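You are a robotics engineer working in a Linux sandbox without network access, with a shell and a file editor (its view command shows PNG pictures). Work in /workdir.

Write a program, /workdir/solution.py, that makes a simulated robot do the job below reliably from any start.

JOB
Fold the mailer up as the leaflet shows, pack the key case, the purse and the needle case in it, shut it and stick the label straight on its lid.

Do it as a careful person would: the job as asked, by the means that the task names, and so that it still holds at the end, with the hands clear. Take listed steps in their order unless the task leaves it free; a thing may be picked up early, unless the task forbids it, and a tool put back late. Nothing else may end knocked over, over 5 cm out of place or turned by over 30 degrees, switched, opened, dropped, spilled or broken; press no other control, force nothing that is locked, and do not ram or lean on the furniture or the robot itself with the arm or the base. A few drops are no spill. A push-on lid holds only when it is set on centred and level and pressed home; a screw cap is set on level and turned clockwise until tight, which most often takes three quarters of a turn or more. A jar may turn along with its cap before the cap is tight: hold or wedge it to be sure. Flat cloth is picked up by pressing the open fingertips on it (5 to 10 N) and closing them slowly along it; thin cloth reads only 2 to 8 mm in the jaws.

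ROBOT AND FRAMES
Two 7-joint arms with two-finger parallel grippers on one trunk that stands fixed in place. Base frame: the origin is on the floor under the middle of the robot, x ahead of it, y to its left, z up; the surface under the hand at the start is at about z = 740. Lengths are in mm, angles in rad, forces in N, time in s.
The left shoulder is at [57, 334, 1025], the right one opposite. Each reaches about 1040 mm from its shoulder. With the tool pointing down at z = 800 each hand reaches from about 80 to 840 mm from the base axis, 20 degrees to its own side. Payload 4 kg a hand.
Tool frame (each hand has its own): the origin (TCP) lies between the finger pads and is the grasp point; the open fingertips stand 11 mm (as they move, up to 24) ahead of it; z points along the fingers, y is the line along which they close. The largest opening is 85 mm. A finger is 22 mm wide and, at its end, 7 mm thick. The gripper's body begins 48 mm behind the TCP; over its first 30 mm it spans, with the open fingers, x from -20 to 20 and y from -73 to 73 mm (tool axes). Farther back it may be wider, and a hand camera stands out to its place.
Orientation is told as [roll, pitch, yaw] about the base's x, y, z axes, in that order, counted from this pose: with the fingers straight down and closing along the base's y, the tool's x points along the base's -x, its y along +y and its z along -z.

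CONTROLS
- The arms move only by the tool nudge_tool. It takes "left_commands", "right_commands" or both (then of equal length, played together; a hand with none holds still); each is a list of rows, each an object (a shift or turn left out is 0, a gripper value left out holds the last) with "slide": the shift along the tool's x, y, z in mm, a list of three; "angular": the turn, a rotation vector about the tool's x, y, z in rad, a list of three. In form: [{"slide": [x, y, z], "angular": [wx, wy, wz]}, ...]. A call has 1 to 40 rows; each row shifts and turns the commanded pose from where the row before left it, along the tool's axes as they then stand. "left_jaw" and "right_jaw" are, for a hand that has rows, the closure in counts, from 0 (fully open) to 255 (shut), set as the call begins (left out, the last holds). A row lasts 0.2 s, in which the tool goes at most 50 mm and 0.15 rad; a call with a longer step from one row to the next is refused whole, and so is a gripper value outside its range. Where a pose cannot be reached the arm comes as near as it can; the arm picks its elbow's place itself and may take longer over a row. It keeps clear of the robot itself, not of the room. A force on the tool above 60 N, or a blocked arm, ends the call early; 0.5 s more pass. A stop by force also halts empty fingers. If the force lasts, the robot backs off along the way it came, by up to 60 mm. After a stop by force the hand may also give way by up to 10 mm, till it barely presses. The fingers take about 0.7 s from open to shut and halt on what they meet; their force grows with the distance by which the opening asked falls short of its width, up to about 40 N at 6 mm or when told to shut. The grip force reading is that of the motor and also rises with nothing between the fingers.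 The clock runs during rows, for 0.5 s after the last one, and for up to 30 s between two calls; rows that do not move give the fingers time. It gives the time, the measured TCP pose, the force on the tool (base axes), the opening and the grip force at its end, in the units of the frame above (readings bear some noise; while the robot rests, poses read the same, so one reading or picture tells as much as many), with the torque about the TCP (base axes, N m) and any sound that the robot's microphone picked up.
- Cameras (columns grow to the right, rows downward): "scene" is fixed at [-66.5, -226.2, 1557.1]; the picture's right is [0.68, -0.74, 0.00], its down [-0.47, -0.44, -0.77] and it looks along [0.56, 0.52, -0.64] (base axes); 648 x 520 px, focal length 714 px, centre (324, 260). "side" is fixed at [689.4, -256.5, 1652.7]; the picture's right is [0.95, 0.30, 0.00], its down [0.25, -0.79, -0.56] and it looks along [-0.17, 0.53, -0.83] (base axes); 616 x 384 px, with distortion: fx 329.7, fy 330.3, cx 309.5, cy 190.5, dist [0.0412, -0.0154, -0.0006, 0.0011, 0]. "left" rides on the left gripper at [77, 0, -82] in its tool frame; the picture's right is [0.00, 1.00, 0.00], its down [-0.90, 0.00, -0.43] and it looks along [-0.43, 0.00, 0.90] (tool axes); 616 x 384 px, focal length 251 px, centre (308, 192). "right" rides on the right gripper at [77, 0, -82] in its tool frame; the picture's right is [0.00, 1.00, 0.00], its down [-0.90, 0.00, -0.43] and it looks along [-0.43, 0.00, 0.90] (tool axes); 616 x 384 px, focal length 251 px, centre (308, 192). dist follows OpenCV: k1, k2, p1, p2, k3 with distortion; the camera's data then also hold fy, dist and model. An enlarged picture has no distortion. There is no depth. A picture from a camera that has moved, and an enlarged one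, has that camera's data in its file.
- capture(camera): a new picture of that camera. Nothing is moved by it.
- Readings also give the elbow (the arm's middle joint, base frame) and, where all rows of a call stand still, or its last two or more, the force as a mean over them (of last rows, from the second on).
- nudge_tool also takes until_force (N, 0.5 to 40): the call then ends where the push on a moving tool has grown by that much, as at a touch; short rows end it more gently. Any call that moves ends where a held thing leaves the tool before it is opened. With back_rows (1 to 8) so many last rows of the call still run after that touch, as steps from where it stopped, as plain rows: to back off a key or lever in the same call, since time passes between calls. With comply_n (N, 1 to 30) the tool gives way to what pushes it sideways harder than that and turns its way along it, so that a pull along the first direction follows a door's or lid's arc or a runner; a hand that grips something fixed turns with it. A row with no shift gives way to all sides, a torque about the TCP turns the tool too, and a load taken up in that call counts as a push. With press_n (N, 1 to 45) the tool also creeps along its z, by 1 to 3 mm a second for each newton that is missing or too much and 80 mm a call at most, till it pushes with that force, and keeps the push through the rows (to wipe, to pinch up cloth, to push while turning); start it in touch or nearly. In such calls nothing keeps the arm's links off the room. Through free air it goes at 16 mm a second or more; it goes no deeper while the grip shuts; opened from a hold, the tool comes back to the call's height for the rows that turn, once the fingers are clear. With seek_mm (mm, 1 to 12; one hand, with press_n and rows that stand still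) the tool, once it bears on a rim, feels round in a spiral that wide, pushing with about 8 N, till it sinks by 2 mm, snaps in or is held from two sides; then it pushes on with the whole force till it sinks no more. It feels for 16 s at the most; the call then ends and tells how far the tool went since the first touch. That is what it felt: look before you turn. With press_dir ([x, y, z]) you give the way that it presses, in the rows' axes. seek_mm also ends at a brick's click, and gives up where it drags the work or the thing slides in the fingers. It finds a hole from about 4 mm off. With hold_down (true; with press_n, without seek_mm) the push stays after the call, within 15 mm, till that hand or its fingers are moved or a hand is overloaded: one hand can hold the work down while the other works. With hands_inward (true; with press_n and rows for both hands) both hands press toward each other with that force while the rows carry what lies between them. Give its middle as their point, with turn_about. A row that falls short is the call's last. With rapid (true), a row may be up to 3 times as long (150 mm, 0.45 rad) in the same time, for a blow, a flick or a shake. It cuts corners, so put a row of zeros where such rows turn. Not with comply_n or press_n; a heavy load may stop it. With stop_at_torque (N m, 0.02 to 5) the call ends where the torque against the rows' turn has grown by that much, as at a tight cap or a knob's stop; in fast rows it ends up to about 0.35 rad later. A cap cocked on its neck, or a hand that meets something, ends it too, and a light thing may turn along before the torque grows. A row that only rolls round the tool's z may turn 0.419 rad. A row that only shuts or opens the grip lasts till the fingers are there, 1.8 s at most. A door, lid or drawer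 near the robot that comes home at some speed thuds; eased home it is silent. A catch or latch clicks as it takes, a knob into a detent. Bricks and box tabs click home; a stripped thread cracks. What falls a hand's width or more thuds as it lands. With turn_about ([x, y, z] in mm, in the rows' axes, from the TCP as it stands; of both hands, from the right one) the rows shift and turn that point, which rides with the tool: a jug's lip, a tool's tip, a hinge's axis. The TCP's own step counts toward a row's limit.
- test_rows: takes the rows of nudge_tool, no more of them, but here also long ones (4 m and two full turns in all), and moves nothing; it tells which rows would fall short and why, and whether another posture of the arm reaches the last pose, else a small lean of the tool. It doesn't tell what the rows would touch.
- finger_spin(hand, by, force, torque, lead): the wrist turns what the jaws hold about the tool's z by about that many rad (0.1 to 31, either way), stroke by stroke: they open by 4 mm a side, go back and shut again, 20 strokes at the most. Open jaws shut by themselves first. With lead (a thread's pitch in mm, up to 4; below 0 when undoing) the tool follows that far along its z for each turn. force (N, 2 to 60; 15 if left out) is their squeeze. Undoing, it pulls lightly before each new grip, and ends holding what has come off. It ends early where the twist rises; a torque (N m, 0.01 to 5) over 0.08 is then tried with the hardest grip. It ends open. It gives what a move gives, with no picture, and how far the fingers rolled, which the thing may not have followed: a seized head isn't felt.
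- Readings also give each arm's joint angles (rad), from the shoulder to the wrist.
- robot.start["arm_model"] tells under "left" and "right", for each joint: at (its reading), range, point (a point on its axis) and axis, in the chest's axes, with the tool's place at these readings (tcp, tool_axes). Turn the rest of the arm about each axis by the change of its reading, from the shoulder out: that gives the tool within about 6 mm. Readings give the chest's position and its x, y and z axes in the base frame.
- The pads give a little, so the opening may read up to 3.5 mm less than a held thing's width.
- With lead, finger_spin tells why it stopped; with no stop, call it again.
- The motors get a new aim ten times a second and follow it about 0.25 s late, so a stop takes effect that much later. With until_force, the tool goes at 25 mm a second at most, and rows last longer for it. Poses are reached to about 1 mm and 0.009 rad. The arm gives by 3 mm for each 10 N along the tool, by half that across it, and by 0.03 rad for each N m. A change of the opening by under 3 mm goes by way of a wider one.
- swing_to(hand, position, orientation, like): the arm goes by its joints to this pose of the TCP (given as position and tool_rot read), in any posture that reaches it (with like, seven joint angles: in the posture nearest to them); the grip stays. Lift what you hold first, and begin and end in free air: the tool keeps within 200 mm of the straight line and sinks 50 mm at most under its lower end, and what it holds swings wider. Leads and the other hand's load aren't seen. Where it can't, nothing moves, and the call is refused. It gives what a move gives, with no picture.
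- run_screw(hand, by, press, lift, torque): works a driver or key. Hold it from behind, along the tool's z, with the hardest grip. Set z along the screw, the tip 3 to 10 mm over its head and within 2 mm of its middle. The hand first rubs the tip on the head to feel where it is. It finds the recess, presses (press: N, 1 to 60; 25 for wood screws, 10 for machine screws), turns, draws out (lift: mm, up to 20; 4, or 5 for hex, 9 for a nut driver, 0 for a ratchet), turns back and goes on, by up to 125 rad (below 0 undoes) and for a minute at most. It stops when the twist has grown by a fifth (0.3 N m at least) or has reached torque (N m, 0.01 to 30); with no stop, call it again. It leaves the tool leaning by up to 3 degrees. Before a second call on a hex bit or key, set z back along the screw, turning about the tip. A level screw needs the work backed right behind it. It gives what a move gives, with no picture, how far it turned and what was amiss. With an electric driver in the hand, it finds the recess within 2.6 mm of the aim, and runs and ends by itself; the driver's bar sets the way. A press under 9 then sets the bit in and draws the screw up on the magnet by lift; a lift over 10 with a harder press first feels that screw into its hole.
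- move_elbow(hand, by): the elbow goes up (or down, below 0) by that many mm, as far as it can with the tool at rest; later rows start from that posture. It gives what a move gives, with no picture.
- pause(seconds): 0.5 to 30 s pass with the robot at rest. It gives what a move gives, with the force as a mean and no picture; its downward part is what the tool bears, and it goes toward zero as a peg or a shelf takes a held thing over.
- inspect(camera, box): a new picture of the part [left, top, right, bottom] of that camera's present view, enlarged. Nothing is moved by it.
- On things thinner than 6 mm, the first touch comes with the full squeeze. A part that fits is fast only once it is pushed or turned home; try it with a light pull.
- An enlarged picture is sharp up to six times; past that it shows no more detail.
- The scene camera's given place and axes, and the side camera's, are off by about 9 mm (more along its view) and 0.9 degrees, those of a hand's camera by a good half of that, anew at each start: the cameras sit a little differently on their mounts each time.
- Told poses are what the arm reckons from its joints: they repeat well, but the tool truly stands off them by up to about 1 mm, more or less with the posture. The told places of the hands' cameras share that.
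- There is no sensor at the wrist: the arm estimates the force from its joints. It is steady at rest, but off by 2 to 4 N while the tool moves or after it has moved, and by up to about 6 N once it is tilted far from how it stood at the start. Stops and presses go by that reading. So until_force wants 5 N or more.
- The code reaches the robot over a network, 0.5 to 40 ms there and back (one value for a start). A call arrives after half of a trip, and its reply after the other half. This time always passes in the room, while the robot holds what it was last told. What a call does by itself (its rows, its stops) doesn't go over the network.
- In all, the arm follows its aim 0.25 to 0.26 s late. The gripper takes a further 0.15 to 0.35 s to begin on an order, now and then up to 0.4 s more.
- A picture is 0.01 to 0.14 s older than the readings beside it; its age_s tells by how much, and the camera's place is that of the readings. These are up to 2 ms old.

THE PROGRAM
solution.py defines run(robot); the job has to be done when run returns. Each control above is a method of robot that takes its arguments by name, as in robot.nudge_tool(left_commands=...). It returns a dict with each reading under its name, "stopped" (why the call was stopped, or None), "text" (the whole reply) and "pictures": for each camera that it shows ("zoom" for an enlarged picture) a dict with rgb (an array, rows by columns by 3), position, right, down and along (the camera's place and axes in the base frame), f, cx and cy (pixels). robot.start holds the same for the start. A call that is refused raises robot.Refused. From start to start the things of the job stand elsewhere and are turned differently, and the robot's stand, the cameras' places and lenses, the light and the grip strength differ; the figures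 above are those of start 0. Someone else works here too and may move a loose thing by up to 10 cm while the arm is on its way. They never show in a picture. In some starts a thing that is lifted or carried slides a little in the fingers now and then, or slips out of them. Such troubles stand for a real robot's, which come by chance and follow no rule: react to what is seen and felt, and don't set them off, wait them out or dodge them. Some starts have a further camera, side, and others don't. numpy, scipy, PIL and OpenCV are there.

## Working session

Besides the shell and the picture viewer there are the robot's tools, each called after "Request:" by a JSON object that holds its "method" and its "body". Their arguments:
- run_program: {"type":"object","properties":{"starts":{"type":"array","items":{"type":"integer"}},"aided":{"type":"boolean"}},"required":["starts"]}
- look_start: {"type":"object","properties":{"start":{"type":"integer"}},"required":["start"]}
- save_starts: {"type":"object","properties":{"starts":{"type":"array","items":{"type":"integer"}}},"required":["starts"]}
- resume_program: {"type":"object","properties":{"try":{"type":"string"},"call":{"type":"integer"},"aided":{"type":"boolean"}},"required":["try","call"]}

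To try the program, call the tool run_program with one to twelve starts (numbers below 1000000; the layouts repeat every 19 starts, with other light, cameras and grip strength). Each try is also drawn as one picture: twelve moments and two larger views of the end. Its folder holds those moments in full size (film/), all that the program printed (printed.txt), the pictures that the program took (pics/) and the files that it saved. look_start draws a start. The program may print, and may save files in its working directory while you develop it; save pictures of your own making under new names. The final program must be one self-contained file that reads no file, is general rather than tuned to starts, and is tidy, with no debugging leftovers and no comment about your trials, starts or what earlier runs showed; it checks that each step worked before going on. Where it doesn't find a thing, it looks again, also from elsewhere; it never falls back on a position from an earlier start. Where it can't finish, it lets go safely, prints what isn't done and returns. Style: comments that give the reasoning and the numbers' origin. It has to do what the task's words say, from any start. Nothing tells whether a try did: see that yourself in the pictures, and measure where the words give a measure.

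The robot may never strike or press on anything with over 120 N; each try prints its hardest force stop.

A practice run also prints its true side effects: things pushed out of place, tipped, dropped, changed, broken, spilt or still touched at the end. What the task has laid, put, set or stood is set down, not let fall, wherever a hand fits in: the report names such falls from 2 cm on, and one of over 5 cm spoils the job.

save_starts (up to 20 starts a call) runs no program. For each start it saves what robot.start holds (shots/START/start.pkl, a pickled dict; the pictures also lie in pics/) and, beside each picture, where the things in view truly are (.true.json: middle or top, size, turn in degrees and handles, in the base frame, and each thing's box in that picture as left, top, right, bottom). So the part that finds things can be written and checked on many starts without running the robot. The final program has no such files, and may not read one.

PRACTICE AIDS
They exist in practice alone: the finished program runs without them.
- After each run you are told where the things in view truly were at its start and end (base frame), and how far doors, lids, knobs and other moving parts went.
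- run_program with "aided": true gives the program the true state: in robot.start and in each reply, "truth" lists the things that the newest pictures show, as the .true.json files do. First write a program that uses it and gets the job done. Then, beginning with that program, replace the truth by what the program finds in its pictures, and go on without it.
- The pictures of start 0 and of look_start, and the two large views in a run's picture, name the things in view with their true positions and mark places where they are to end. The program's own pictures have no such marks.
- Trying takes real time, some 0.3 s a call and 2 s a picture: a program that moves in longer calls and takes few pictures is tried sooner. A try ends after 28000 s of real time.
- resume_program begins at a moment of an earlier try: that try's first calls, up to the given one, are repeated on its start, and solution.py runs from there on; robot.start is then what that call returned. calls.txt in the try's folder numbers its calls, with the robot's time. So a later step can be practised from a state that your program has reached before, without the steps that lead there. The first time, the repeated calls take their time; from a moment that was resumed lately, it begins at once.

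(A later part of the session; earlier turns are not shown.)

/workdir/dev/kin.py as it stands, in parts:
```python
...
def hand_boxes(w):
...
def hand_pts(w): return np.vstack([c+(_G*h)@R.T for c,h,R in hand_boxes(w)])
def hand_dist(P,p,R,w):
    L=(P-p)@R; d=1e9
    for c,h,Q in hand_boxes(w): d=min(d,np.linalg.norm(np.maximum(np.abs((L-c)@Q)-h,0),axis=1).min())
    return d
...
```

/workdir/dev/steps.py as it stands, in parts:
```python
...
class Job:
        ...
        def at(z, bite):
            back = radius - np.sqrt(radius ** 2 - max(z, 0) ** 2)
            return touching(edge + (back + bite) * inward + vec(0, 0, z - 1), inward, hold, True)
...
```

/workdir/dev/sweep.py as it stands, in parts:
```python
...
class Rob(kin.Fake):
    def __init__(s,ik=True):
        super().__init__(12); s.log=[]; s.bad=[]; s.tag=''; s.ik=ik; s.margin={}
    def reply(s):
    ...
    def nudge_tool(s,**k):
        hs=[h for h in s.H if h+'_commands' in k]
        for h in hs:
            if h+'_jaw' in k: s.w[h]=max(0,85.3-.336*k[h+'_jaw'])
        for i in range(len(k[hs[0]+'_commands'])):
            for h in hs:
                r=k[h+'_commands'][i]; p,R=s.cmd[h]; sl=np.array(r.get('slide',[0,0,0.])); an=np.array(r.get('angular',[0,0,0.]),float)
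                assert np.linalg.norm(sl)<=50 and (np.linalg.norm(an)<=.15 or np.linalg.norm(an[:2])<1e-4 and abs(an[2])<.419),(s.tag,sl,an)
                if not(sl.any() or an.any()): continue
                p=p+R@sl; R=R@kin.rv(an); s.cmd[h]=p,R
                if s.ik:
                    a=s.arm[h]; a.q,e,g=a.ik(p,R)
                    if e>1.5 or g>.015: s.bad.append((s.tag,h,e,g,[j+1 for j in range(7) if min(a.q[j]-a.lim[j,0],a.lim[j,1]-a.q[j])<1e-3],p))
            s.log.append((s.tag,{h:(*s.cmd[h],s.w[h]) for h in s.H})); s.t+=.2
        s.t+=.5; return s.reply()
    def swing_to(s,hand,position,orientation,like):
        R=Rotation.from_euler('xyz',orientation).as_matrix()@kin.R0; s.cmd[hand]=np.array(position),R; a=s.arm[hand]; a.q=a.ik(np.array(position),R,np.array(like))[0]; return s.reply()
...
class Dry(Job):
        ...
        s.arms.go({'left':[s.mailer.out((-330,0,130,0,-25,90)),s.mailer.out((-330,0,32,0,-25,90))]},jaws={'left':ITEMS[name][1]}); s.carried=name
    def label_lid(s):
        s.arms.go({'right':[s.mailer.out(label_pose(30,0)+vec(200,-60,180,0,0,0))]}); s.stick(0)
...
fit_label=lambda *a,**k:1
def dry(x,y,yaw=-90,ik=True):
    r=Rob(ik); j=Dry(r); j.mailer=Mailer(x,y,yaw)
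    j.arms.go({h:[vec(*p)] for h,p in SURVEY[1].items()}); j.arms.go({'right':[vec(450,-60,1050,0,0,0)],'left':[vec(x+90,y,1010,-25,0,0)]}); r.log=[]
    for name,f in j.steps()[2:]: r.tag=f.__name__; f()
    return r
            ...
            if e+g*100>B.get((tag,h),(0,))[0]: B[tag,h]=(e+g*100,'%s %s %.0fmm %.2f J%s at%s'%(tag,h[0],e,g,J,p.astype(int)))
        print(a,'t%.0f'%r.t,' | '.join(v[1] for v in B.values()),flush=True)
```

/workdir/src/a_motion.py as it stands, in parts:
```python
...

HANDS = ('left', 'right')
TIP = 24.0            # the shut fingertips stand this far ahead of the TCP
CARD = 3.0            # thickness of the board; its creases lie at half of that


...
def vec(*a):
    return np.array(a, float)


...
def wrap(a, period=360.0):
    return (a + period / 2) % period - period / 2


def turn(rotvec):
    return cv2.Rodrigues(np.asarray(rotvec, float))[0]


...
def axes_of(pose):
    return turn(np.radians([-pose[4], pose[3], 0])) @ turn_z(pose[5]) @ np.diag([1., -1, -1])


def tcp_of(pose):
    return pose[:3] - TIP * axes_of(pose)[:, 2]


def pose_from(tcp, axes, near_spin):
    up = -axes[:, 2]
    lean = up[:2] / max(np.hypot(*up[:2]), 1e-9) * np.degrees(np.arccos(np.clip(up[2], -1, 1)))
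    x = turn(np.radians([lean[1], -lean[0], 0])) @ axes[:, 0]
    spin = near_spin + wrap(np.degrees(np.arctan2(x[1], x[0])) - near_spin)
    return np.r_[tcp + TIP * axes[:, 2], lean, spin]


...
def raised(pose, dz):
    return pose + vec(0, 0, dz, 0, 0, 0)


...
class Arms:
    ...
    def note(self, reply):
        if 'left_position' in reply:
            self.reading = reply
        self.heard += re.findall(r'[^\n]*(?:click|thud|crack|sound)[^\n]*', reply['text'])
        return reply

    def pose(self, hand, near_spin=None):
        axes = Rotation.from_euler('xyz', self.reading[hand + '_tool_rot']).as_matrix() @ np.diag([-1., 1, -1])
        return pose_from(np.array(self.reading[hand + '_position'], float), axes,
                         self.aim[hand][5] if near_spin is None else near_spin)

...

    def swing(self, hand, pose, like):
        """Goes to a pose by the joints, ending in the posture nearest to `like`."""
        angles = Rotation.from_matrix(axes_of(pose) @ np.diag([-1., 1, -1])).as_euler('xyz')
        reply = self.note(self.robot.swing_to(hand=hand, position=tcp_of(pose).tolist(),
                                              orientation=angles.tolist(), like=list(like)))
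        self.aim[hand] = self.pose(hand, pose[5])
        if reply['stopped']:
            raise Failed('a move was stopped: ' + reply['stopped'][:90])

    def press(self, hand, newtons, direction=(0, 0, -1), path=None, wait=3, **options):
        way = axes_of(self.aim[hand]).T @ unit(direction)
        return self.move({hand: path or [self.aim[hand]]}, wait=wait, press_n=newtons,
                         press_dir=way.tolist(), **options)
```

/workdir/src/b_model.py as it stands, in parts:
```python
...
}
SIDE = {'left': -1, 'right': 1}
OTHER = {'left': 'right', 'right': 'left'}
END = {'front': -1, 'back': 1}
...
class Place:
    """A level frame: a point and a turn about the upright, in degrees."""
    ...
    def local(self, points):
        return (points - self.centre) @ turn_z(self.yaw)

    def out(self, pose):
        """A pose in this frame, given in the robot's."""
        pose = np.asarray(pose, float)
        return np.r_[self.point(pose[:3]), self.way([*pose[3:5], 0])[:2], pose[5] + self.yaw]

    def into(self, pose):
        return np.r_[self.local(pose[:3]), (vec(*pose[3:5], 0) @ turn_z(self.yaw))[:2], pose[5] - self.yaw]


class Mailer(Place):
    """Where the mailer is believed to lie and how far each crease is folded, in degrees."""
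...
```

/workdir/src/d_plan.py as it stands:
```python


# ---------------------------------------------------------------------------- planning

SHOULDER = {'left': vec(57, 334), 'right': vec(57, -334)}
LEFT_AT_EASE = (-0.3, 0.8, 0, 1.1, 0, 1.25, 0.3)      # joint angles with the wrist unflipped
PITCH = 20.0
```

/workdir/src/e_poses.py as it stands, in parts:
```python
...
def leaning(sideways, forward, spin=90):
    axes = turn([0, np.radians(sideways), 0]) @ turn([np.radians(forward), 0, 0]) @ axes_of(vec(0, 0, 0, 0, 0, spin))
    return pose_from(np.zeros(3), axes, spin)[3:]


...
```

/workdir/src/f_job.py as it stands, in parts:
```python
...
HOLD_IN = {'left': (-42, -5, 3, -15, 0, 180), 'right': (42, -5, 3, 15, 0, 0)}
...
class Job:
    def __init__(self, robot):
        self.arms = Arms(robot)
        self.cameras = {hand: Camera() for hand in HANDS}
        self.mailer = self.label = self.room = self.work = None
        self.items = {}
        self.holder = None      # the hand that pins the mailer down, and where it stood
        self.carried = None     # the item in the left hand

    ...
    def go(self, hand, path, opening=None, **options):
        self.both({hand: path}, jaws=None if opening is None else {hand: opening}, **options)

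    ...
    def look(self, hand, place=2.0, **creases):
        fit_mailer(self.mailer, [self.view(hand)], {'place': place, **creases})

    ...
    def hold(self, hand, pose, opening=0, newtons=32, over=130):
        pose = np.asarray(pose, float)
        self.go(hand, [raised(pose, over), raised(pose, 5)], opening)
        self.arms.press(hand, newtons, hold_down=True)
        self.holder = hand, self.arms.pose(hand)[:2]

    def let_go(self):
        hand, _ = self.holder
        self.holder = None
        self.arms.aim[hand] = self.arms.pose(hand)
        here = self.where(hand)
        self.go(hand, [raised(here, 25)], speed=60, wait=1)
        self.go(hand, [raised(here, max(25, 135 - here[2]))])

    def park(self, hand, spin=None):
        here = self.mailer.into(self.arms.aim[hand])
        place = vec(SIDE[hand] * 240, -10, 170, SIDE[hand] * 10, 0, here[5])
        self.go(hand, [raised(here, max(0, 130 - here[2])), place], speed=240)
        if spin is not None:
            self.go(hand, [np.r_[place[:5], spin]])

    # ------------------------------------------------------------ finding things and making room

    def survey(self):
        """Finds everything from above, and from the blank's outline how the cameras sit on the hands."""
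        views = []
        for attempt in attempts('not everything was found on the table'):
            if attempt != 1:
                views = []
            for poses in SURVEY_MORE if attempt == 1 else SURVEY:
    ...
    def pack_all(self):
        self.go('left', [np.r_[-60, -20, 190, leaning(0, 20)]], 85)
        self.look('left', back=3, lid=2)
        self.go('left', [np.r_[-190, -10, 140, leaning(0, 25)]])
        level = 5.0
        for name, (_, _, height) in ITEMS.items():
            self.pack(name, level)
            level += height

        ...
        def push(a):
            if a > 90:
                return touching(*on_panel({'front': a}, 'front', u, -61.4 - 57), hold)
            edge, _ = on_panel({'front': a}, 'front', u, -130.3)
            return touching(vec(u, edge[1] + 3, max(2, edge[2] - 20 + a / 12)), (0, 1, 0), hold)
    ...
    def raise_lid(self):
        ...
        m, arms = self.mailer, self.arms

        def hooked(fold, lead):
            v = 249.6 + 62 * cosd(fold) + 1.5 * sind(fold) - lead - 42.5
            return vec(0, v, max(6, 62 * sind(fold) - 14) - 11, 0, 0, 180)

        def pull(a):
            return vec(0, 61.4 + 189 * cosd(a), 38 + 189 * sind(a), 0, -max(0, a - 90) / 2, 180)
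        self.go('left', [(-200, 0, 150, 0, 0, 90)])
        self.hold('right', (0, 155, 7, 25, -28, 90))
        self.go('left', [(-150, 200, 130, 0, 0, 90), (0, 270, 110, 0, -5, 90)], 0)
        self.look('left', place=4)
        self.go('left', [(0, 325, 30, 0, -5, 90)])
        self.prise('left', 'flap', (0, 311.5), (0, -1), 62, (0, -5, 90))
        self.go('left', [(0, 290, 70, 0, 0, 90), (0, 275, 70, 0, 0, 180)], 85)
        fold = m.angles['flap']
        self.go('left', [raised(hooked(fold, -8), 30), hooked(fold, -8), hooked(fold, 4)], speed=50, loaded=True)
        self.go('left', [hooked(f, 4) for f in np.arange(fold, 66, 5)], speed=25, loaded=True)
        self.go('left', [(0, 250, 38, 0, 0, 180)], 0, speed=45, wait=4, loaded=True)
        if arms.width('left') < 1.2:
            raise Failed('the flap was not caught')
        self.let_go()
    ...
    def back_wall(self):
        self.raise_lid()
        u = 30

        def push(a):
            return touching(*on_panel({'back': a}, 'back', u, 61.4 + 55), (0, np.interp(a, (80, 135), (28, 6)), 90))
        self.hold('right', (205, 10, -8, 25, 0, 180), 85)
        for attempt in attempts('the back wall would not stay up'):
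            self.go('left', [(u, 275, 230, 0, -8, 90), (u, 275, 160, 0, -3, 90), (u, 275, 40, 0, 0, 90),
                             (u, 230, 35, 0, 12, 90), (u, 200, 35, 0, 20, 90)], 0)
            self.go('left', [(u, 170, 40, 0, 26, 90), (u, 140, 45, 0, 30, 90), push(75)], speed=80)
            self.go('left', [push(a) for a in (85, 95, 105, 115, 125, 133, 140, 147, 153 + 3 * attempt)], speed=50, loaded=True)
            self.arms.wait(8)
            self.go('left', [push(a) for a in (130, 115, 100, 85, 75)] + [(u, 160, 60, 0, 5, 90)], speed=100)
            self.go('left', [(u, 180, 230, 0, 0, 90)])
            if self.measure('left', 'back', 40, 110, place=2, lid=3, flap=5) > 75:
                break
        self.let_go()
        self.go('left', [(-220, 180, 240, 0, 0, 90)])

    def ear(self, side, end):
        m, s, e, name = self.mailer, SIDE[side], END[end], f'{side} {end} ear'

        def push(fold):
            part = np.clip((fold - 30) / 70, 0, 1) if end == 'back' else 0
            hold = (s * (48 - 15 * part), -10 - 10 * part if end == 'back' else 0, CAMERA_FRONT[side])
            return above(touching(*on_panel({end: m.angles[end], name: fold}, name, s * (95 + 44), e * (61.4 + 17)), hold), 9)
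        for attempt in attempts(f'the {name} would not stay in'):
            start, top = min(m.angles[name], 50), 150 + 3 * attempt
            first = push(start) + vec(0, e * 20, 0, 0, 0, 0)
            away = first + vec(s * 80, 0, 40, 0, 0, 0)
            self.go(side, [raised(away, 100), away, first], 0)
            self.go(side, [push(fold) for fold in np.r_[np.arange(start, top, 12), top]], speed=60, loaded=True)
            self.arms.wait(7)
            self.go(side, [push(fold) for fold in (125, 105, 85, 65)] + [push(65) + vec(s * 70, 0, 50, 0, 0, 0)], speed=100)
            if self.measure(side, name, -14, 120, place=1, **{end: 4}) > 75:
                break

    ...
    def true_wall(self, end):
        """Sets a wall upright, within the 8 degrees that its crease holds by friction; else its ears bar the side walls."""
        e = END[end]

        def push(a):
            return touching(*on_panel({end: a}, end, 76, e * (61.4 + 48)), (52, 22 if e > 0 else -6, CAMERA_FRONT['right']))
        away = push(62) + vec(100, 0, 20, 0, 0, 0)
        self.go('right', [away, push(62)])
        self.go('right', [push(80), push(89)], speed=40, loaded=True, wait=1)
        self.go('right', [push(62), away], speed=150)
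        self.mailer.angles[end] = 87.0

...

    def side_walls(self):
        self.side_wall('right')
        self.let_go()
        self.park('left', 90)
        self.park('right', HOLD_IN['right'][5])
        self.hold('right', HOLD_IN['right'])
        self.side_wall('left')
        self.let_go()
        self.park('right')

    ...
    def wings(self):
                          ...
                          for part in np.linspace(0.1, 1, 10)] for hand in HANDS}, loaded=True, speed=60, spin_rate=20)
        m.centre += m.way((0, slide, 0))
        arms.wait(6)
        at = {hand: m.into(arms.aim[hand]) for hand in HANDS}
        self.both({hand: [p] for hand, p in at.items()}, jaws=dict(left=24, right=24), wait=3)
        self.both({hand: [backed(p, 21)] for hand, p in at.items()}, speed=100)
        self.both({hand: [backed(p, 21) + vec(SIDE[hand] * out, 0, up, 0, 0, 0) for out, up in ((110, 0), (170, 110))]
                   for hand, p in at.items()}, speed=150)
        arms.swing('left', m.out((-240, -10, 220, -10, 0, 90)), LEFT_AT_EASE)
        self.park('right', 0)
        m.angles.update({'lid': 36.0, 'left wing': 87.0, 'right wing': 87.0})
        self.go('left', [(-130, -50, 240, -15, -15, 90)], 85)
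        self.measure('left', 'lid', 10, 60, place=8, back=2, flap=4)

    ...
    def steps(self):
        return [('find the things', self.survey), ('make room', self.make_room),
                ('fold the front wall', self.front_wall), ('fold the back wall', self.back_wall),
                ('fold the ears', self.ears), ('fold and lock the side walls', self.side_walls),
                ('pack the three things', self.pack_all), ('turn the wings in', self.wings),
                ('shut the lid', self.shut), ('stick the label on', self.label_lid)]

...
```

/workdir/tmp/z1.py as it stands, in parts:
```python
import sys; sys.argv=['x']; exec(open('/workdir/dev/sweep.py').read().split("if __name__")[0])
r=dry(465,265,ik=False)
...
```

View /workdir/tmp/m.png

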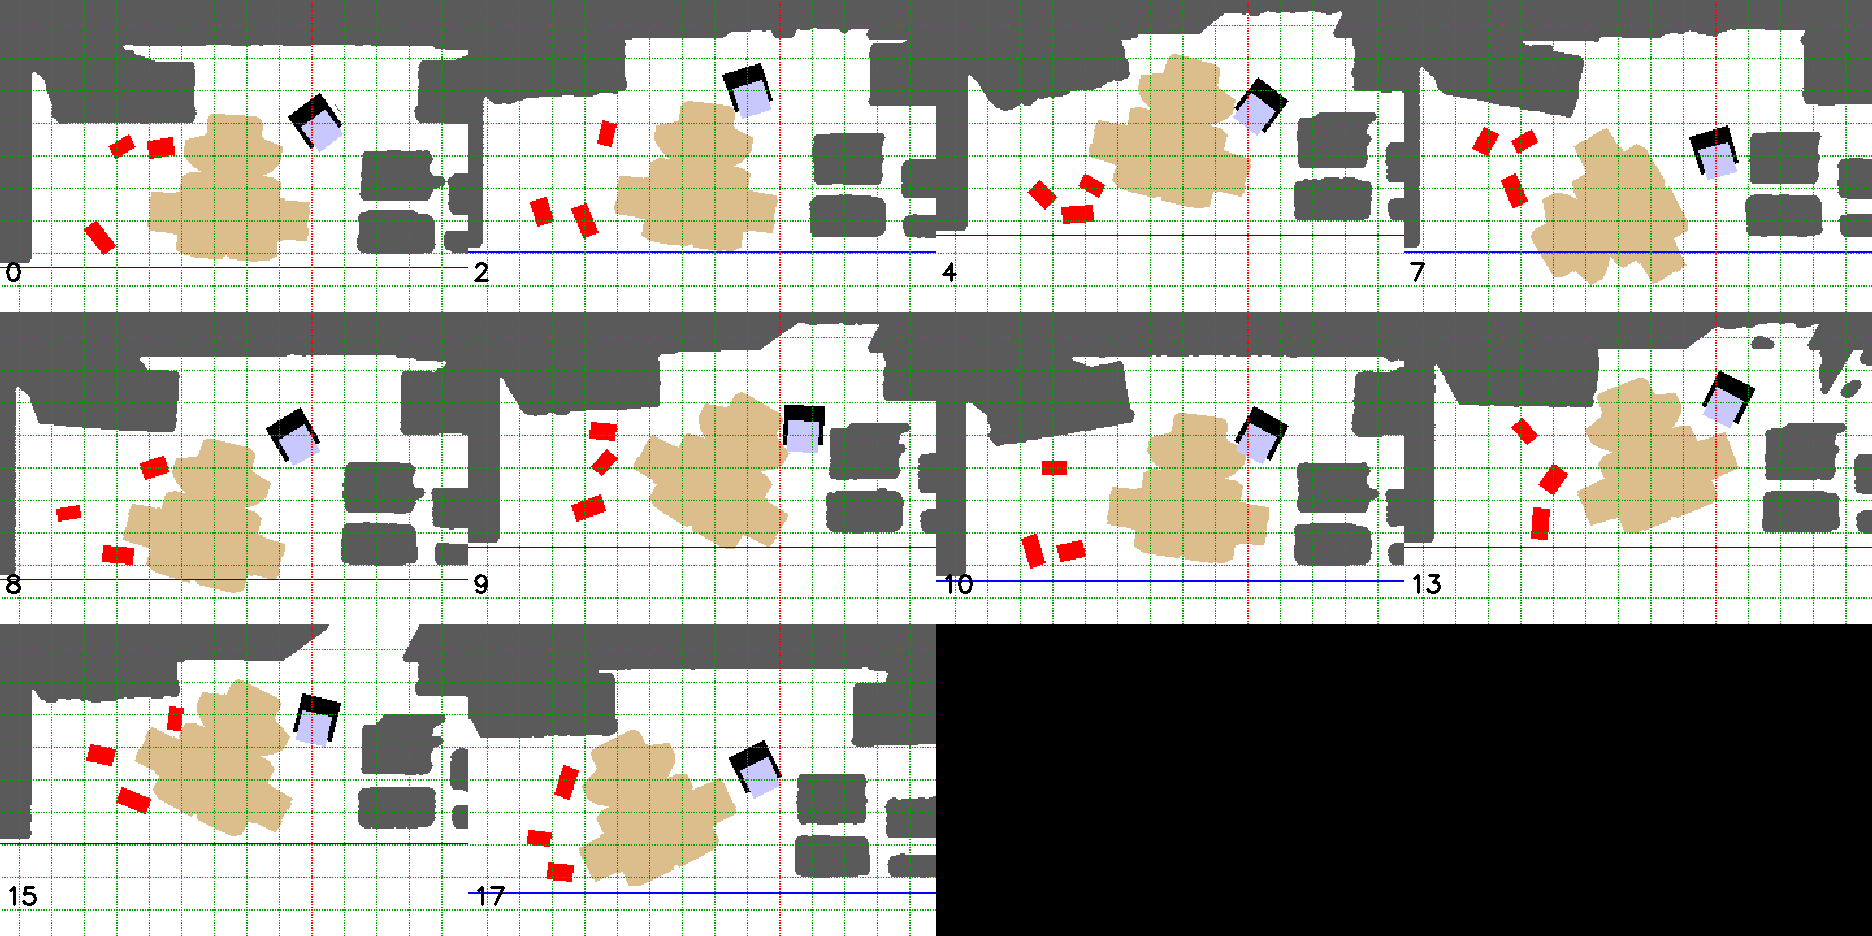

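```bash
cd /workdir && python - <<'E'
import re
f='src/f_job.py'; s=open(f).read()
def rep(a,b):
    global s
    assert s.count(a)==1,(s.count(a),a); s=s.replace(a,b)
rep("""        self.go('left', [(-200, 0, 150, 0, 0, 90)])
        self.hold('right', (0, 155, 7, 25, -28, 90))
        self.go('left', [(-150, 200, 130, 0, 0, 90), (0, 270, 110, 0, -5, 90)], 0)
        self.look('left', place=4)
        self.go('left', [(0, 325, 30, 0, -5, 90)])
""","""        self.go('right', [(130, 60, 135, 25, -28, 90)])
        self.go('left', [(-40, -60, 130, 0, 0, 90), (-30, 200, 110, 0, 0, 90), (0, 290, 100, 0, -5, 90)], 0)
        self.hold('right', (0, 155, 7, 25, -28, 90), over=30)
        self.look('left', place=4)
        self.go('left', [(0, 325, 30, 0, -5, 90)])
""")
rep("away = first + vec(s * 80, 0, 40, 0, 0, 0)","away = first + vec(s * 45, 0, 45, 0, 0, 0)")
rep("away = push(62) + vec(100, 0, 20, 0, 0, 0)","away = push(62) + vec(70, 0, 30, 0, 0, 0)")
rep("""        self.hold('right', HOLD_IN['right'])
        self.side_wall('left')
""","""        self.hold('right', HOLD_IN['right'])
        self.slide()
        self.side_wall('left')
""")
rep("""    def side_walls(self):
""","""    def slide(self):
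        \"\"\"The holding hand takes the half-made box farther out, where the left one has room to lean back.\"\"\"
        m, arms = self.mailer, self.arms
        shift = self.packing.centre - m.centre
        arms.press('right', 32, path=[arms.aim['right'] + np.r_[shift, 0, 0, 0]], speed=50)
        m.centre += shift
        self.let_go()
        self.hold('right', HOLD_IN['right'])

    def side_walls(self):
""")
rep("self.mailer = self.label = self.room = self.work = None","self.mailer = self.label = self.room = self.work = self.packing = None")
open(f,'w').write(s)
f='dev/sweep.py'; s=open(f).read()
rep("def dry(x,y,yaw=-90,ik=True):\n    r=Rob(ik); j=Dry(r); j.mailer=Mailer(x,y,yaw)","def dry(x,y,yaw=-90,B=(515,250),ik=True):\n    r=Rob(ik); j=Dry(r); j.mailer=Mailer(x,y,yaw); j.packing=Place(*B,yaw); r.job=j")
rep("s.log.append((s.tag,{h:(*s.cmd[h],s.w[h]) for h in s.H})); s.t+=.2","s.log.append((s.tag,{h:(*s.cmd[h],s.w[h]) for h in s.H})); s.t+=.2; s.places.append((*s.job.mailer.centre[:2],s.job.mailer.yaw))")
rep("s.margin={}","s.places=[]")
rep("r.log=[]\n    for name,f in j.steps()[2:]: r.tag=f.__name__; f()","r.log=[]; r.places=[]\n    for name,f in j.steps()[2:]: r.tag=f.__name__; f()")
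rep("    def label_lid(s):","""    def tagged(name):
        def f(s,*a,**k):
            was=s.arms.robot.tag; s.arms.robot.tag=name+''.join('_'+x for x in a if isinstance(x,str)); getattr(Job,name)(s,*a,**k); s.arms.robot.tag=was
        return f
    ear,true_wall,side_wall,lock,raise_lid,slide=map(tagged,'ear true_wall side_wall lock raise_lid slide'.split())
    def label_lid(s):""")
rep("        print(a,'t%.0f'%r.t,","""        if len(sys.argv)==2:
            D={}
            for tag,hs in r.log[::2]:
                (p,R,w),(q,Q,v)=hs['left'],hs['right']; d=min(kin.hand_dist(p+kin.hand_pts(w)@R.T,q,Q,v),kin.hand_dist(q+kin.hand_pts(v)@Q.T,p,R,w)); D[tag]=min(D.get(tag,999),round(d))
            print(D)
        print(a,'t%.0f'%r.t,""")
open(f,'w').write(s)
E
python dev/sweep.py 455,265; for y in 220 260 300 340; do python dev/sweep.py 435,$y,-90 460,$y,-90 435,$y,-105 460,$y,-105 & [ $y = 260 ] && wait; done; wait
```

```text
{'front_wall': 20, 'raise_lid': 19, 'back_wall': 79, 'ears': 211, 'ear_left_back': 74, 'ear_left_front': 94, 'ear_right_back': 75, 'ear_right_front': 95, 'true_wall_front': 117, 'true_wall_back': 122, 'side_wall_right': 40, 'lock_right': 49, 'side_walls': 49, 'slide': 230, 'side_wall_left': 40, 'lock_left': 48, 'pack_all': 146, 'wings': 34, 'shut': 57, 'label_lid': 23}
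455,265 t538 wings r 2mm 0.01 J[4] at[581 121 968]
435,220,-90 t538 ears r 176mm 0.57 J[6, 7] at[427  54 918] | wings r 2mm 0.01 J[4] at[581 120 968]
435,260,-90 t539 wings r 2mm 0.01 J[4] at[581 120 968]
460,220,-90 t538 wings r 2mm 0.01 J[4] at[581 120 968]
460,260,-90 t538 wings r 2mm 0.01 J[4] at[581 121 968]
435,220,-105 t538 ear_right_front r 3mm 0.01 J[4, 7] at[282  56 823] | side_wall_right r 39mm 0.17 J[7] at[379  14 813]
435,260,-105 t538 side_wall_right r 80mm 0.35 J[6, 7] at[379  54 813]
460,220,-105 t538 side_wall_right r 38mm 0.18 J[7] at[403  10 809]
460,260,-105 t538 side_wall_right r 91mm 0.40 J[7] at[404  54 813]
435,300,-90 t539 front_wall l 2mm 0.01 J[4] at[284 325 766] | side_wall_right r 43mm 0.19 J[7] at[435  86 813] | wings r 2mm 0.01 J[4] at[581 121 968]
435,340,-90 t540 side_wall_right r 84mm 0.37 J[7] at[435 126 813] | wings r 2mm 0.01 J[4] at[581 120 968]
460,340,-90 t539 wings r 2mm 0.01 J[4] at[581 120 968]
460,300,-90 t538 side_wall_right r 41mm 0.18 J[7] at[460  86 813] | wings r 2mm 0.01 J[4] at[581 121 968]
435,340,-105 t539 side_wall_right r 155mm 0.70 J[7] at[379 134 813]
435,300,-105 t539 side_wall_right r 128mm 0.57 J[7] at[379  94 813]
460,340,-105 t539 side_wall_right r 154mm 0.73 J[6, 7] at[404 134 813]
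460,300,-105 t538 side_wall_right r 129mm 0.58 J[7] at[404  94 813]
```

```bash
cd /workdir && cat > tmp/r1.py <<'E'
import sys; A=sys.argv[1:]; sys.argv=['x']; exec(open('/workdir/dev/sweep.py').read().split("if __name__")[0])
class R2(Rob):
    def nudge_tool(s,**k):
        r=super().nudge_tool(**k); s.q.append((s.tag,[h for h in s.H if h+'_commands' in k],{h:s.arm[h].q.copy() for h in s.H},{h:s.cmd[h] for h in s.H},len(s.bad))); return r
    q=[]
Rob=R2
r=dry(*eval(A[0])); H=A[1]
last=0; prev=None
for tag,hs,q,c,nb in r.q:
    if H in hs and any(tag.startswith(t) for t in A[2:]) and (prev is None or np.abs(q[H]-prev).max()>.1 or nb>last):
        print(tag,pose_from(*c[H],90).round(),np.round(q[H],2).tolist(),nb-last); prev=q[H]
    last=nb
E
python tmp/r1.py 460,300,-90 right ear true side_wall_r; echo; python tmp/r1.py 435,220,-90 right front raise back ears
```

```text
ears [450.  60. 910.   0. -10.  90.] [0.71, 0.58, 0.02, 1.45, -0.17, 1.01, 0.95] 0
ears [450.  60. 910.   0. -10. 270.] [0.97, 0.6, 0.45, 1.46, -0.45, 1.07, -1.97] 0
ears [455. 258. 748.   0. -15. 270.] [0.94, 1.06, 0.1, 1.04, -0.33, 0.86, -2.28] 0
ears [455. 258. 875.   0. -15. 270.] [0.93, 0.92, 0.07, 0.92, -0.24, 1.11, -2.38] 0
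ears [450.  60. 910.   0. -10. 270.] [0.72, 0.58, 0.04, 1.45, -0.18, 1.01, -2.18] 0
ears [450.  60. 910.   0. -10. 180.] [0.36, 0.66, -0.59, 1.43, 0.27, 1.02, 2.19] 0
ear_right_back [556. 161. 755. -10. -48. 180.] [0.04, 1.22, -0.82, 1.61, -0.13, 0.02, 3.05] 0
ear_right_back [492. 237. 756. -20. -33. 180.] [0.75, 0.94, -0.21, 1.64, -0.39, -0.1, 2.73] 0
ear_right_back [489. 106. 808. -15. -41. 180.] [0.12, 0.87, -0.66, 1.96, 0.09, -0.15, 2.61] 0
ear_right_front [355. 165. 762.   0. -48. 180.] [0.17, 1.09, -0.78, 2.05, 0.22, -0.28, 2.47] 0
ear_right_front [431. 237. 755.   0. -48. 180.] [0.24, 1.18, -0.8, 1.68, 0.45, -0.02, 2.25] 0
ear_right_front [433. 107. 806.   0. -48. 180.] [-0.13, 1.08, -0.96, 1.94, 0.52, 0.05, 2.31] 0
true_wall_front [366. 224. 774.  -6. -52. 180.] [0.44, 1.01, -0.54, 2.0, 0.43, -0.49, 2.1] 0
true_wall_front [385. 224. 790.  -6. -52. 180.] [0.45, 0.95, -0.48, 1.96, 0.61, -0.45, 1.89] 0
true_wall_front [366. 154. 804.  -6. -52. 180.] [0.43, 0.84, -0.33, 2.17, 0.75, -0.63, 1.77] 0
true_wall_back [554. 224. 775.  22. -52. 180.] [0.42, 1.33, -0.12, 0.82, 2.17, -1.18, 0.04] 0
true_wall_back [535. 224. 790.  22. -52. 180.] [0.44, 1.25, -0.07, 0.94, 2.1, -1.16, 0.09] 0
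side_wall_right [450.  60. 910.   0. -10. 180.] [0.87, 0.58, 0.27, 1.46, 2.81, -1.04, -0.49] 0
side_wall_right [450.  60. 910.   0. -10.   0.] [1.39, 1.05, 1.57, 1.48, 1.92, -1.63, -3.05] 0
side_wall_right [460.  70. 840.   0.   0.   0.] [1.38, 1.54, 2.04, 1.35, 1.53, -2.03, -3.05] 1
side_wall_right [460.  45. 800.   0.   0.   0.] [1.37, 1.48, 1.83, 1.46, 1.63, -1.84, -3.03] 1
side_wall_right [460.  45. 739.   0.   0.   0.] [1.38, 1.33, 1.42, 1.5, 1.82, -1.45, -3.05] 0
side_wall_right [460.  59. 739.   0.   0.   0.] [1.4, 1.5, 1.66, 1.46, 1.63, -1.66, -3.05] 1
side_wall_right [460.  64. 751.   0.   0.   0.] [1.4, 1.62, 1.88, 1.44, 1.48, -1.87, -3.05] 12
side_wall_right [460.  87. 789.   0.   0.   0.] [1.45, 1.54, 1.88, 1.36, 1.55, -1.87, -3.05] 19
side_wall_right [460.  40. 804.   0.   0.   0.] [1.38, 1.28, 1.55, 1.47, 1.86, -1.58, -3.05] 3
side_wall_right [460.  81. 765.   0. -45.   0.] [0.63, 0.9, 0.33, 1.91, 1.47, -0.94, -2.13] 0
side_wall_right [460. 129. 833.   0. -45.   0.] [0.55, 0.75, 0.07, 1.82, 1.7, -0.72, -2.43] 0
side_wall_right [460. 231. 860.   0. -45.   0.] [0.7, 0.78, 0.03, 1.59, 1.85, -0.63, -2.78] 0
side_wall_right [460.  45. 829.   0. -45.   0.] [0.34, 0.72, 0.01, 1.94, 1.76, -0.76, -2.28] 0
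side_wall_right [460.  96. 777.   0. -50.   0.] [0.36, 0.9, -0.06, 1.9, 1.5, -0.74, -2.02] 0
side_wall_right [460. 184. 822.   0. -50.   0.] [0.55, 0.84, -0.03, 1.75, 1.55, -0.68, -2.31] 0
side_wall_right [462. 228. 767. -20. -10.  -2.] [0.88, 0.96, -0.32, 1.34, 0.8, 0.67, -1.65] 0
side_wall_right [461. 221. 769. -20.  -6.  -1.] [0.94, 0.97, -0.25, 1.26, 0.68, 0.77, -1.54] 0
side_wall_right [460. 215. 772. -20.  -1.  -0.] [1.0, 0.99, -0.18, 1.17, 0.59, 0.89, -1.44] 0

front_wall [463. 220. 752.   0. -40.  -0.] [0.45, 1.01, -0.41, 1.56, -0.89, 0.28, 0.22] 0
front_wall [463. 220. 875.   0. -40.  -0.] [0.63, 0.75, -0.1, 1.53, -0.91, 0.58, 0.02] 0
raise_lid [495.  90. 875. -28. -25.   0.] [0.83, 0.52, 0.07, 1.97, -0.84, -0.0, 0.05] 0
raise_lid [590. 220. 752. -28. -25.   0.] [0.95, 1.0, 0.21, 1.43, -0.87, 0.1, -0.05] 0
raise_lid [590. 220. 875. -28. -25.   0.] [1.07, 0.83, 0.45, 1.38, -0.68, 0.38, -0.31] 0
raise_lid [415. 170. 752. -12. -45. 180.] [0.67, 0.9, -0.09, 2.03, 0.68, -0.6, 1.72] 0
raise_lid [415. 170. 875. -12. -45. 180.] [0.53, 0.61, -0.28, 2.0, 1.04, -0.31, 1.31] 0
back_wall [445.  15. 737.   0. -25.  90.] [0.47, 0.79, -0.02, 1.9, 2.12, -0.44, -1.12] 0
back_wall [445.  15. 875.   0. -25.  90.] [0.6, 0.51, 0.16, 1.81, 2.42, -0.75, -1.52] 0
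ears [425. -20. 910.   0. -10.  90.] [0.79, 0.44, 0.27, 1.7, 2.82, -0.94, -1.94] 0
ears [425. -20. 910.   0. -10. -90.] [1.09, 1.24, 2.03, 2.44, 1.88, -2.04, -3.05] 4
ears [430. 178. 748.   0. -15. -90.] [0.57, 0.98, -0.53, 1.4, 0.43, 0.66, -2.73] 2
ears [430. 178. 773.   0. -15. -90.] [0.62, 0.92, -0.43, 1.39, 0.27, 0.69, -2.62] 0
ears [430. 178. 875.   0. -15. -90.] [0.66, 0.76, -0.35, 1.3, 0.1, 0.91, -2.52] 0
ears [425. -20. 910.   0. -10. -90.] [0.46, 0.45, -0.2, 1.69, -0.07, 0.91, -2.17] 0
ears [425. -20. 910.   0. -10. 180.] [0.16, 0.53, -0.67, 1.68, 0.24, 0.92, 2.27] 0
```

```bash
cd /workdir && cat > dev/ed.py <<'E'
"usage: from ed import *; use(file); rep(a,b)"
_f=[None]
def use(f): _f[0]=f if f.startswith('/') else '/workdir/'+f
def rep(a,b):
    s=open(_f[0]).read(); assert s.count(a)==1,(s.count(a),a); open(_f[0],'w').write(s.replace(a,b))
def between(a,b,new):
    "replaces from the start of a up to (not including) b"
    s=open(_f[0]).read(); assert s.count(a)==1,(s.count(a),a); i=s.index(a); j=s.index(b,i+len(a)) if b else len(s); open(_f[0],'w').write(s[:i]+new+s[j:])
E
PYTHONPATH=dev python - <<'E'
from ed import *
use('src/a_motion.py')
rep("HANDS = ('left', 'right')\n","HANDS = ('left', 'right')\nSIDE = {'left': -1, 'right': 1}\nSHOULDER = {'left': np.array([57., 334]), 'right': np.array([57., -334])}\n")
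between("    def swing(self, hand, pose, like):","        self.aim[hand] = self.pose(hand, pose[5])",'''    def flipped(self, hand):
        """Whether the wrist has gone through its straight position; it then soon meets a joint's limit."""
        joints = self.reading[hand + '_joint angles']
        return joints[5] < 0 or abs(joints[4]) > 1.5

    def swing(self, hand, pose):
        """Goes to a pose by the joints, ending with the elbow up and the wrist not flipped."""
        x, y = pose[:2] - SHOULDER[hand]
        bearing, s = np.arctan2(y, x), SIDE[hand]
        like = [s * bearing, 0.5, 0, 1.4, 0, 1.2, s * wrap(np.radians(pose[5]) - bearing, 2 * np.pi)]
        angles = Rotation.from_matrix(axes_of(pose) @ np.diag([-1., 1, -1])).as_euler('xyz')
        reply = self.note(self.robot.swing_to(hand=hand, position=tcp_of(pose).tolist(),
                                              orientation=angles.tolist(), like=[float(q) for q in like]))
''')
use('src/b_model.py')
rep("SIDE = {'left': -1, 'right': 1}\n","")
use('src/f_job.py')
between("    def park(self, hand, spin=None):","    # ------------------------------------------------------------ finding",'''    def park(self, hand, spin=None):
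        """Takes a hand out to its own side, where it is free to turn."""
        here = self.mailer.into(self.arms.aim[hand])
        place = vec(SIDE[hand] * 240, -10, 170, SIDE[hand] * 10, 0, here[5])
        turned = np.r_[place[:5], here[5] if spin is None else spin]
        self.go(hand, [raised(here, max(0, 130 - here[2])), place], speed=240)
        if self.arms.flipped(hand):
            # A swing strays by up to 200 mm, so it is made above the upright lid.
            self.go(hand, [raised(place, 150)], speed=240)
            self.arms.swing(hand, self.mailer.out(raised(turned, 150)))
        self.go(hand, [turned], speed=240)

''')
rep("arms.swing('left', m.out((-240, -10, 220, -10, 0, 90)), LEFT_AT_EASE)","arms.swing('left', m.out((-240, -10, 220, -10, 0, 90)))")
rep("""        self.let_go()
        self.hold('right', (50, -20, 7, 45, -12, 270))
""","""        self.let_go()
        self.park('right', 270)
        self.hold('right', (50, -20, 7, 45, -12, 270))
""")
rep("""        self.hold('right', (205, 10, -8, 25, 0, 180), 85)
""","""        self.park('right', 180)
        self.hold('right', (205, 10, -8, 25, 0, 180), 85)
""")
rep("""        self.go('left', [np.r_[-60, -20, 190, leaning(0, 20)]], 85)
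""","""        self.park('left')
        self.go('left', [np.r_[-60, -20, 190, leaning(0, 20)]], 85)
""")
use('src/d_plan.py')
rep("SHOULDER = {'left': vec(57, 334), 'right': vec(57, -334)}\nLEFT_AT_EASE = (-0.3, 0.8, 0, 1.1, 0, 1.25, 0.3)      # joint angles with the wrist unflipped\n","")
use('dev/sweep.py')
rep("B=(515,250)","B=(510,245)")
E
for y in 200 240 280 320 350; do python dev/sweep.py 430,$y,-90 460,$y,-90 430,$y,-100 460,$y,-100 430,$y,-110 460,$y,-110 > tmp/o$y.txt & [ $y = 240 -o $y = 320 ] && wait; done; wait; cat tmp/o[23]*.txt
```

```text
430,200,-90 t545 
460,200,-90 t545 back_wall l 5mm 0.02 J[4, 6] at[640 170 801]
430,200,-100 t543 ear_right_front r 3mm 0.01 J[4, 7] at[292  23 823] | true_wall_front r 3mm 0.01 J[4, 7] at[306  54 818]
460,200,-100 t543 back_wall l 19mm 0.05 J[4, 6] at[618 141 803]
430,200,-110 t543 ear_right_front r 18mm 0.05 J[4, 7] at[263  50 823] | true_wall_front r 11mm 0.03 J[4, 7] at[299  55 819] | side_wall_right r 20mm 0.11 J[4] at[333 -66 794] | side_wall_left l 6mm 0.04 J[6] at[606 511 794]
460,200,-110 t543 back_wall l 7mm 0.03 J[4, 6] at[619 110 801] | ear_right_front r 6mm 0.02 J[4, 7] at[293  50 823] | side_wall_right r 4mm 0.01 J[4] at[363 -66 794] | side_wall_left l 6mm 0.04 J[6] at[606 511 794]
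430,240,-90 t545 
460,240,-90 t544 
430,240,-100 t544 
460,240,-100 t543 
430,240,-110 t544 side_wall_right r 19mm 0.09 J[4] at[333 -26 794] | side_wall_left l 6mm 0.04 J[6] at[606 511 794]
460,240,-110 t543 side_wall_left l 6mm 0.04 J[6] at[606 511 794]
430,280,-90 t545 front_wall l 4mm 0.01 J[4] at[279 305 766]
460,280,-90 t545 
430,280,-100 t544 front_wall l 2mm 0.01 J[4] at[285 330 766]
460,280,-100 t543 
430,280,-110 t544 side_wall_right r 4mm 0.01 J[4] at[333  13 794] | side_wall_left l 6mm 0.04 J[6] at[606 511 794]
460,280,-110 t543 side_wall_left l 6mm 0.04 J[6] at[606 511 794]
430,320,-90 t546 front_wall l 5mm 0.02 J[4] at[279 345 766]
460,320,-90 t545 
430,320,-100 t544 
460,320,-100 t544 
430,320,-110 t544 side_wall_left l 6mm 0.04 J[6] at[606 511 794]
460,320,-110 t544 side_wall_left l 6mm 0.04 J[6] at[606 511 794]
430,350,-90 t546 front_wall l 3mm 0.01 J[4] at[279 375 766]
460,350,-90 t544 
430,350,-100 t545 
460,350,-100 t544 
430,350,-110 t545 side_wall_left l 6mm 0.04 J[6] at[606 511 794]
460,350,-110 t544 side_wall_left l 6mm 0.04 J[6] at[606 511 794]
```

```bash
cd /workdir && cat > tmp/z1.py <<'E'
import sys; sys.argv=['x']; exec(open('/workdir/dev/sweep.py').read().split("if __name__")[0])
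r=dry(455,265,ik=False)
G=np.array([[a,b,c] for a in np.linspace(-1,1,7) for b in np.linspace(-1,1,7) for c in np.linspace(-1,1,7)])
cache={}
def pts(w):
    w=round(w/5)*5
    if w not in cache: cache[w]=np.vstack([c+(G*h)@R.T for c,h,R in kin.hand_boxes(w)])
    return cache[w]
H={}
prev=None; stage='A'
for (tag,hs),pl in zip(r.log,r.places):
    if tag=='side_wall_left': stage='B'
    if tag=='shut': stage='C'
    if tag=='label_lid': stage='L'
    if tag in('pack_all','slide'): prev=hs; continue
    m=Place(*pl)
    A=H.setdefault(stage,np.full((250,280),300.))
    for h,(p,R,w) in hs.items():
        if prev and (prev[h][0]==p).all() and (prev[h][1]==R).all(): continue
        for f in (1,.66,.33) if prev else (1,):
            pp=p if f==1 else p*f+prev[h][0]*(1-f)
            q=m.local(pp+pts(w)@R.T); i=np.clip(((q[:,0]+560)/4).astype(int),0,279); j=np.clip(((500-q[:,1])/4).astype(int),0,249)
            np.minimum.at(A,(j,i),q[:,2])
    prev=hs
ims=[]
for k,A in H.items():
    A=cv2.erode(np.float32(A),np.ones((3,3)))
    im=np.full(A.shape+(3,),255,np.uint8)
    for z,c in ((200,(225,225,255)),(128,(170,220,170)),(84,(255,200,80)),(30,(230,60,60))): im[A<z]=c
    im=cv2.resize(im,None,fx=3,fy=3,interpolation=0); S=3/4
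    for g in range(-500,501,50):
        c=(0,0,0) if g==0 else (120,120,120) if g%100==0 else (205,205,205)
        cv2.line(im,(int((g+560)*S),0),(int((g+560)*S),750),c); cv2.line(im,(0,int((500-g)*S)),(840,int((500-g)*S)),c)
    for o in BLANK: cv2.polylines(im,[np.int32([((u+560)*S,(500-v)*S) for u,v in o])],True,(0,0,0))
    cv2.putText(im,k,(5,20),0,.7,(0,0,0),2); ims.append(im[:570])
cv2.imwrite('tmp/m.png',np.vstack([np.hstack(ims[i:i+2]) for i in range(0,4,2)])[:,:,::-1])
E
python tmp/z1.py
```

```text
(no output)
```

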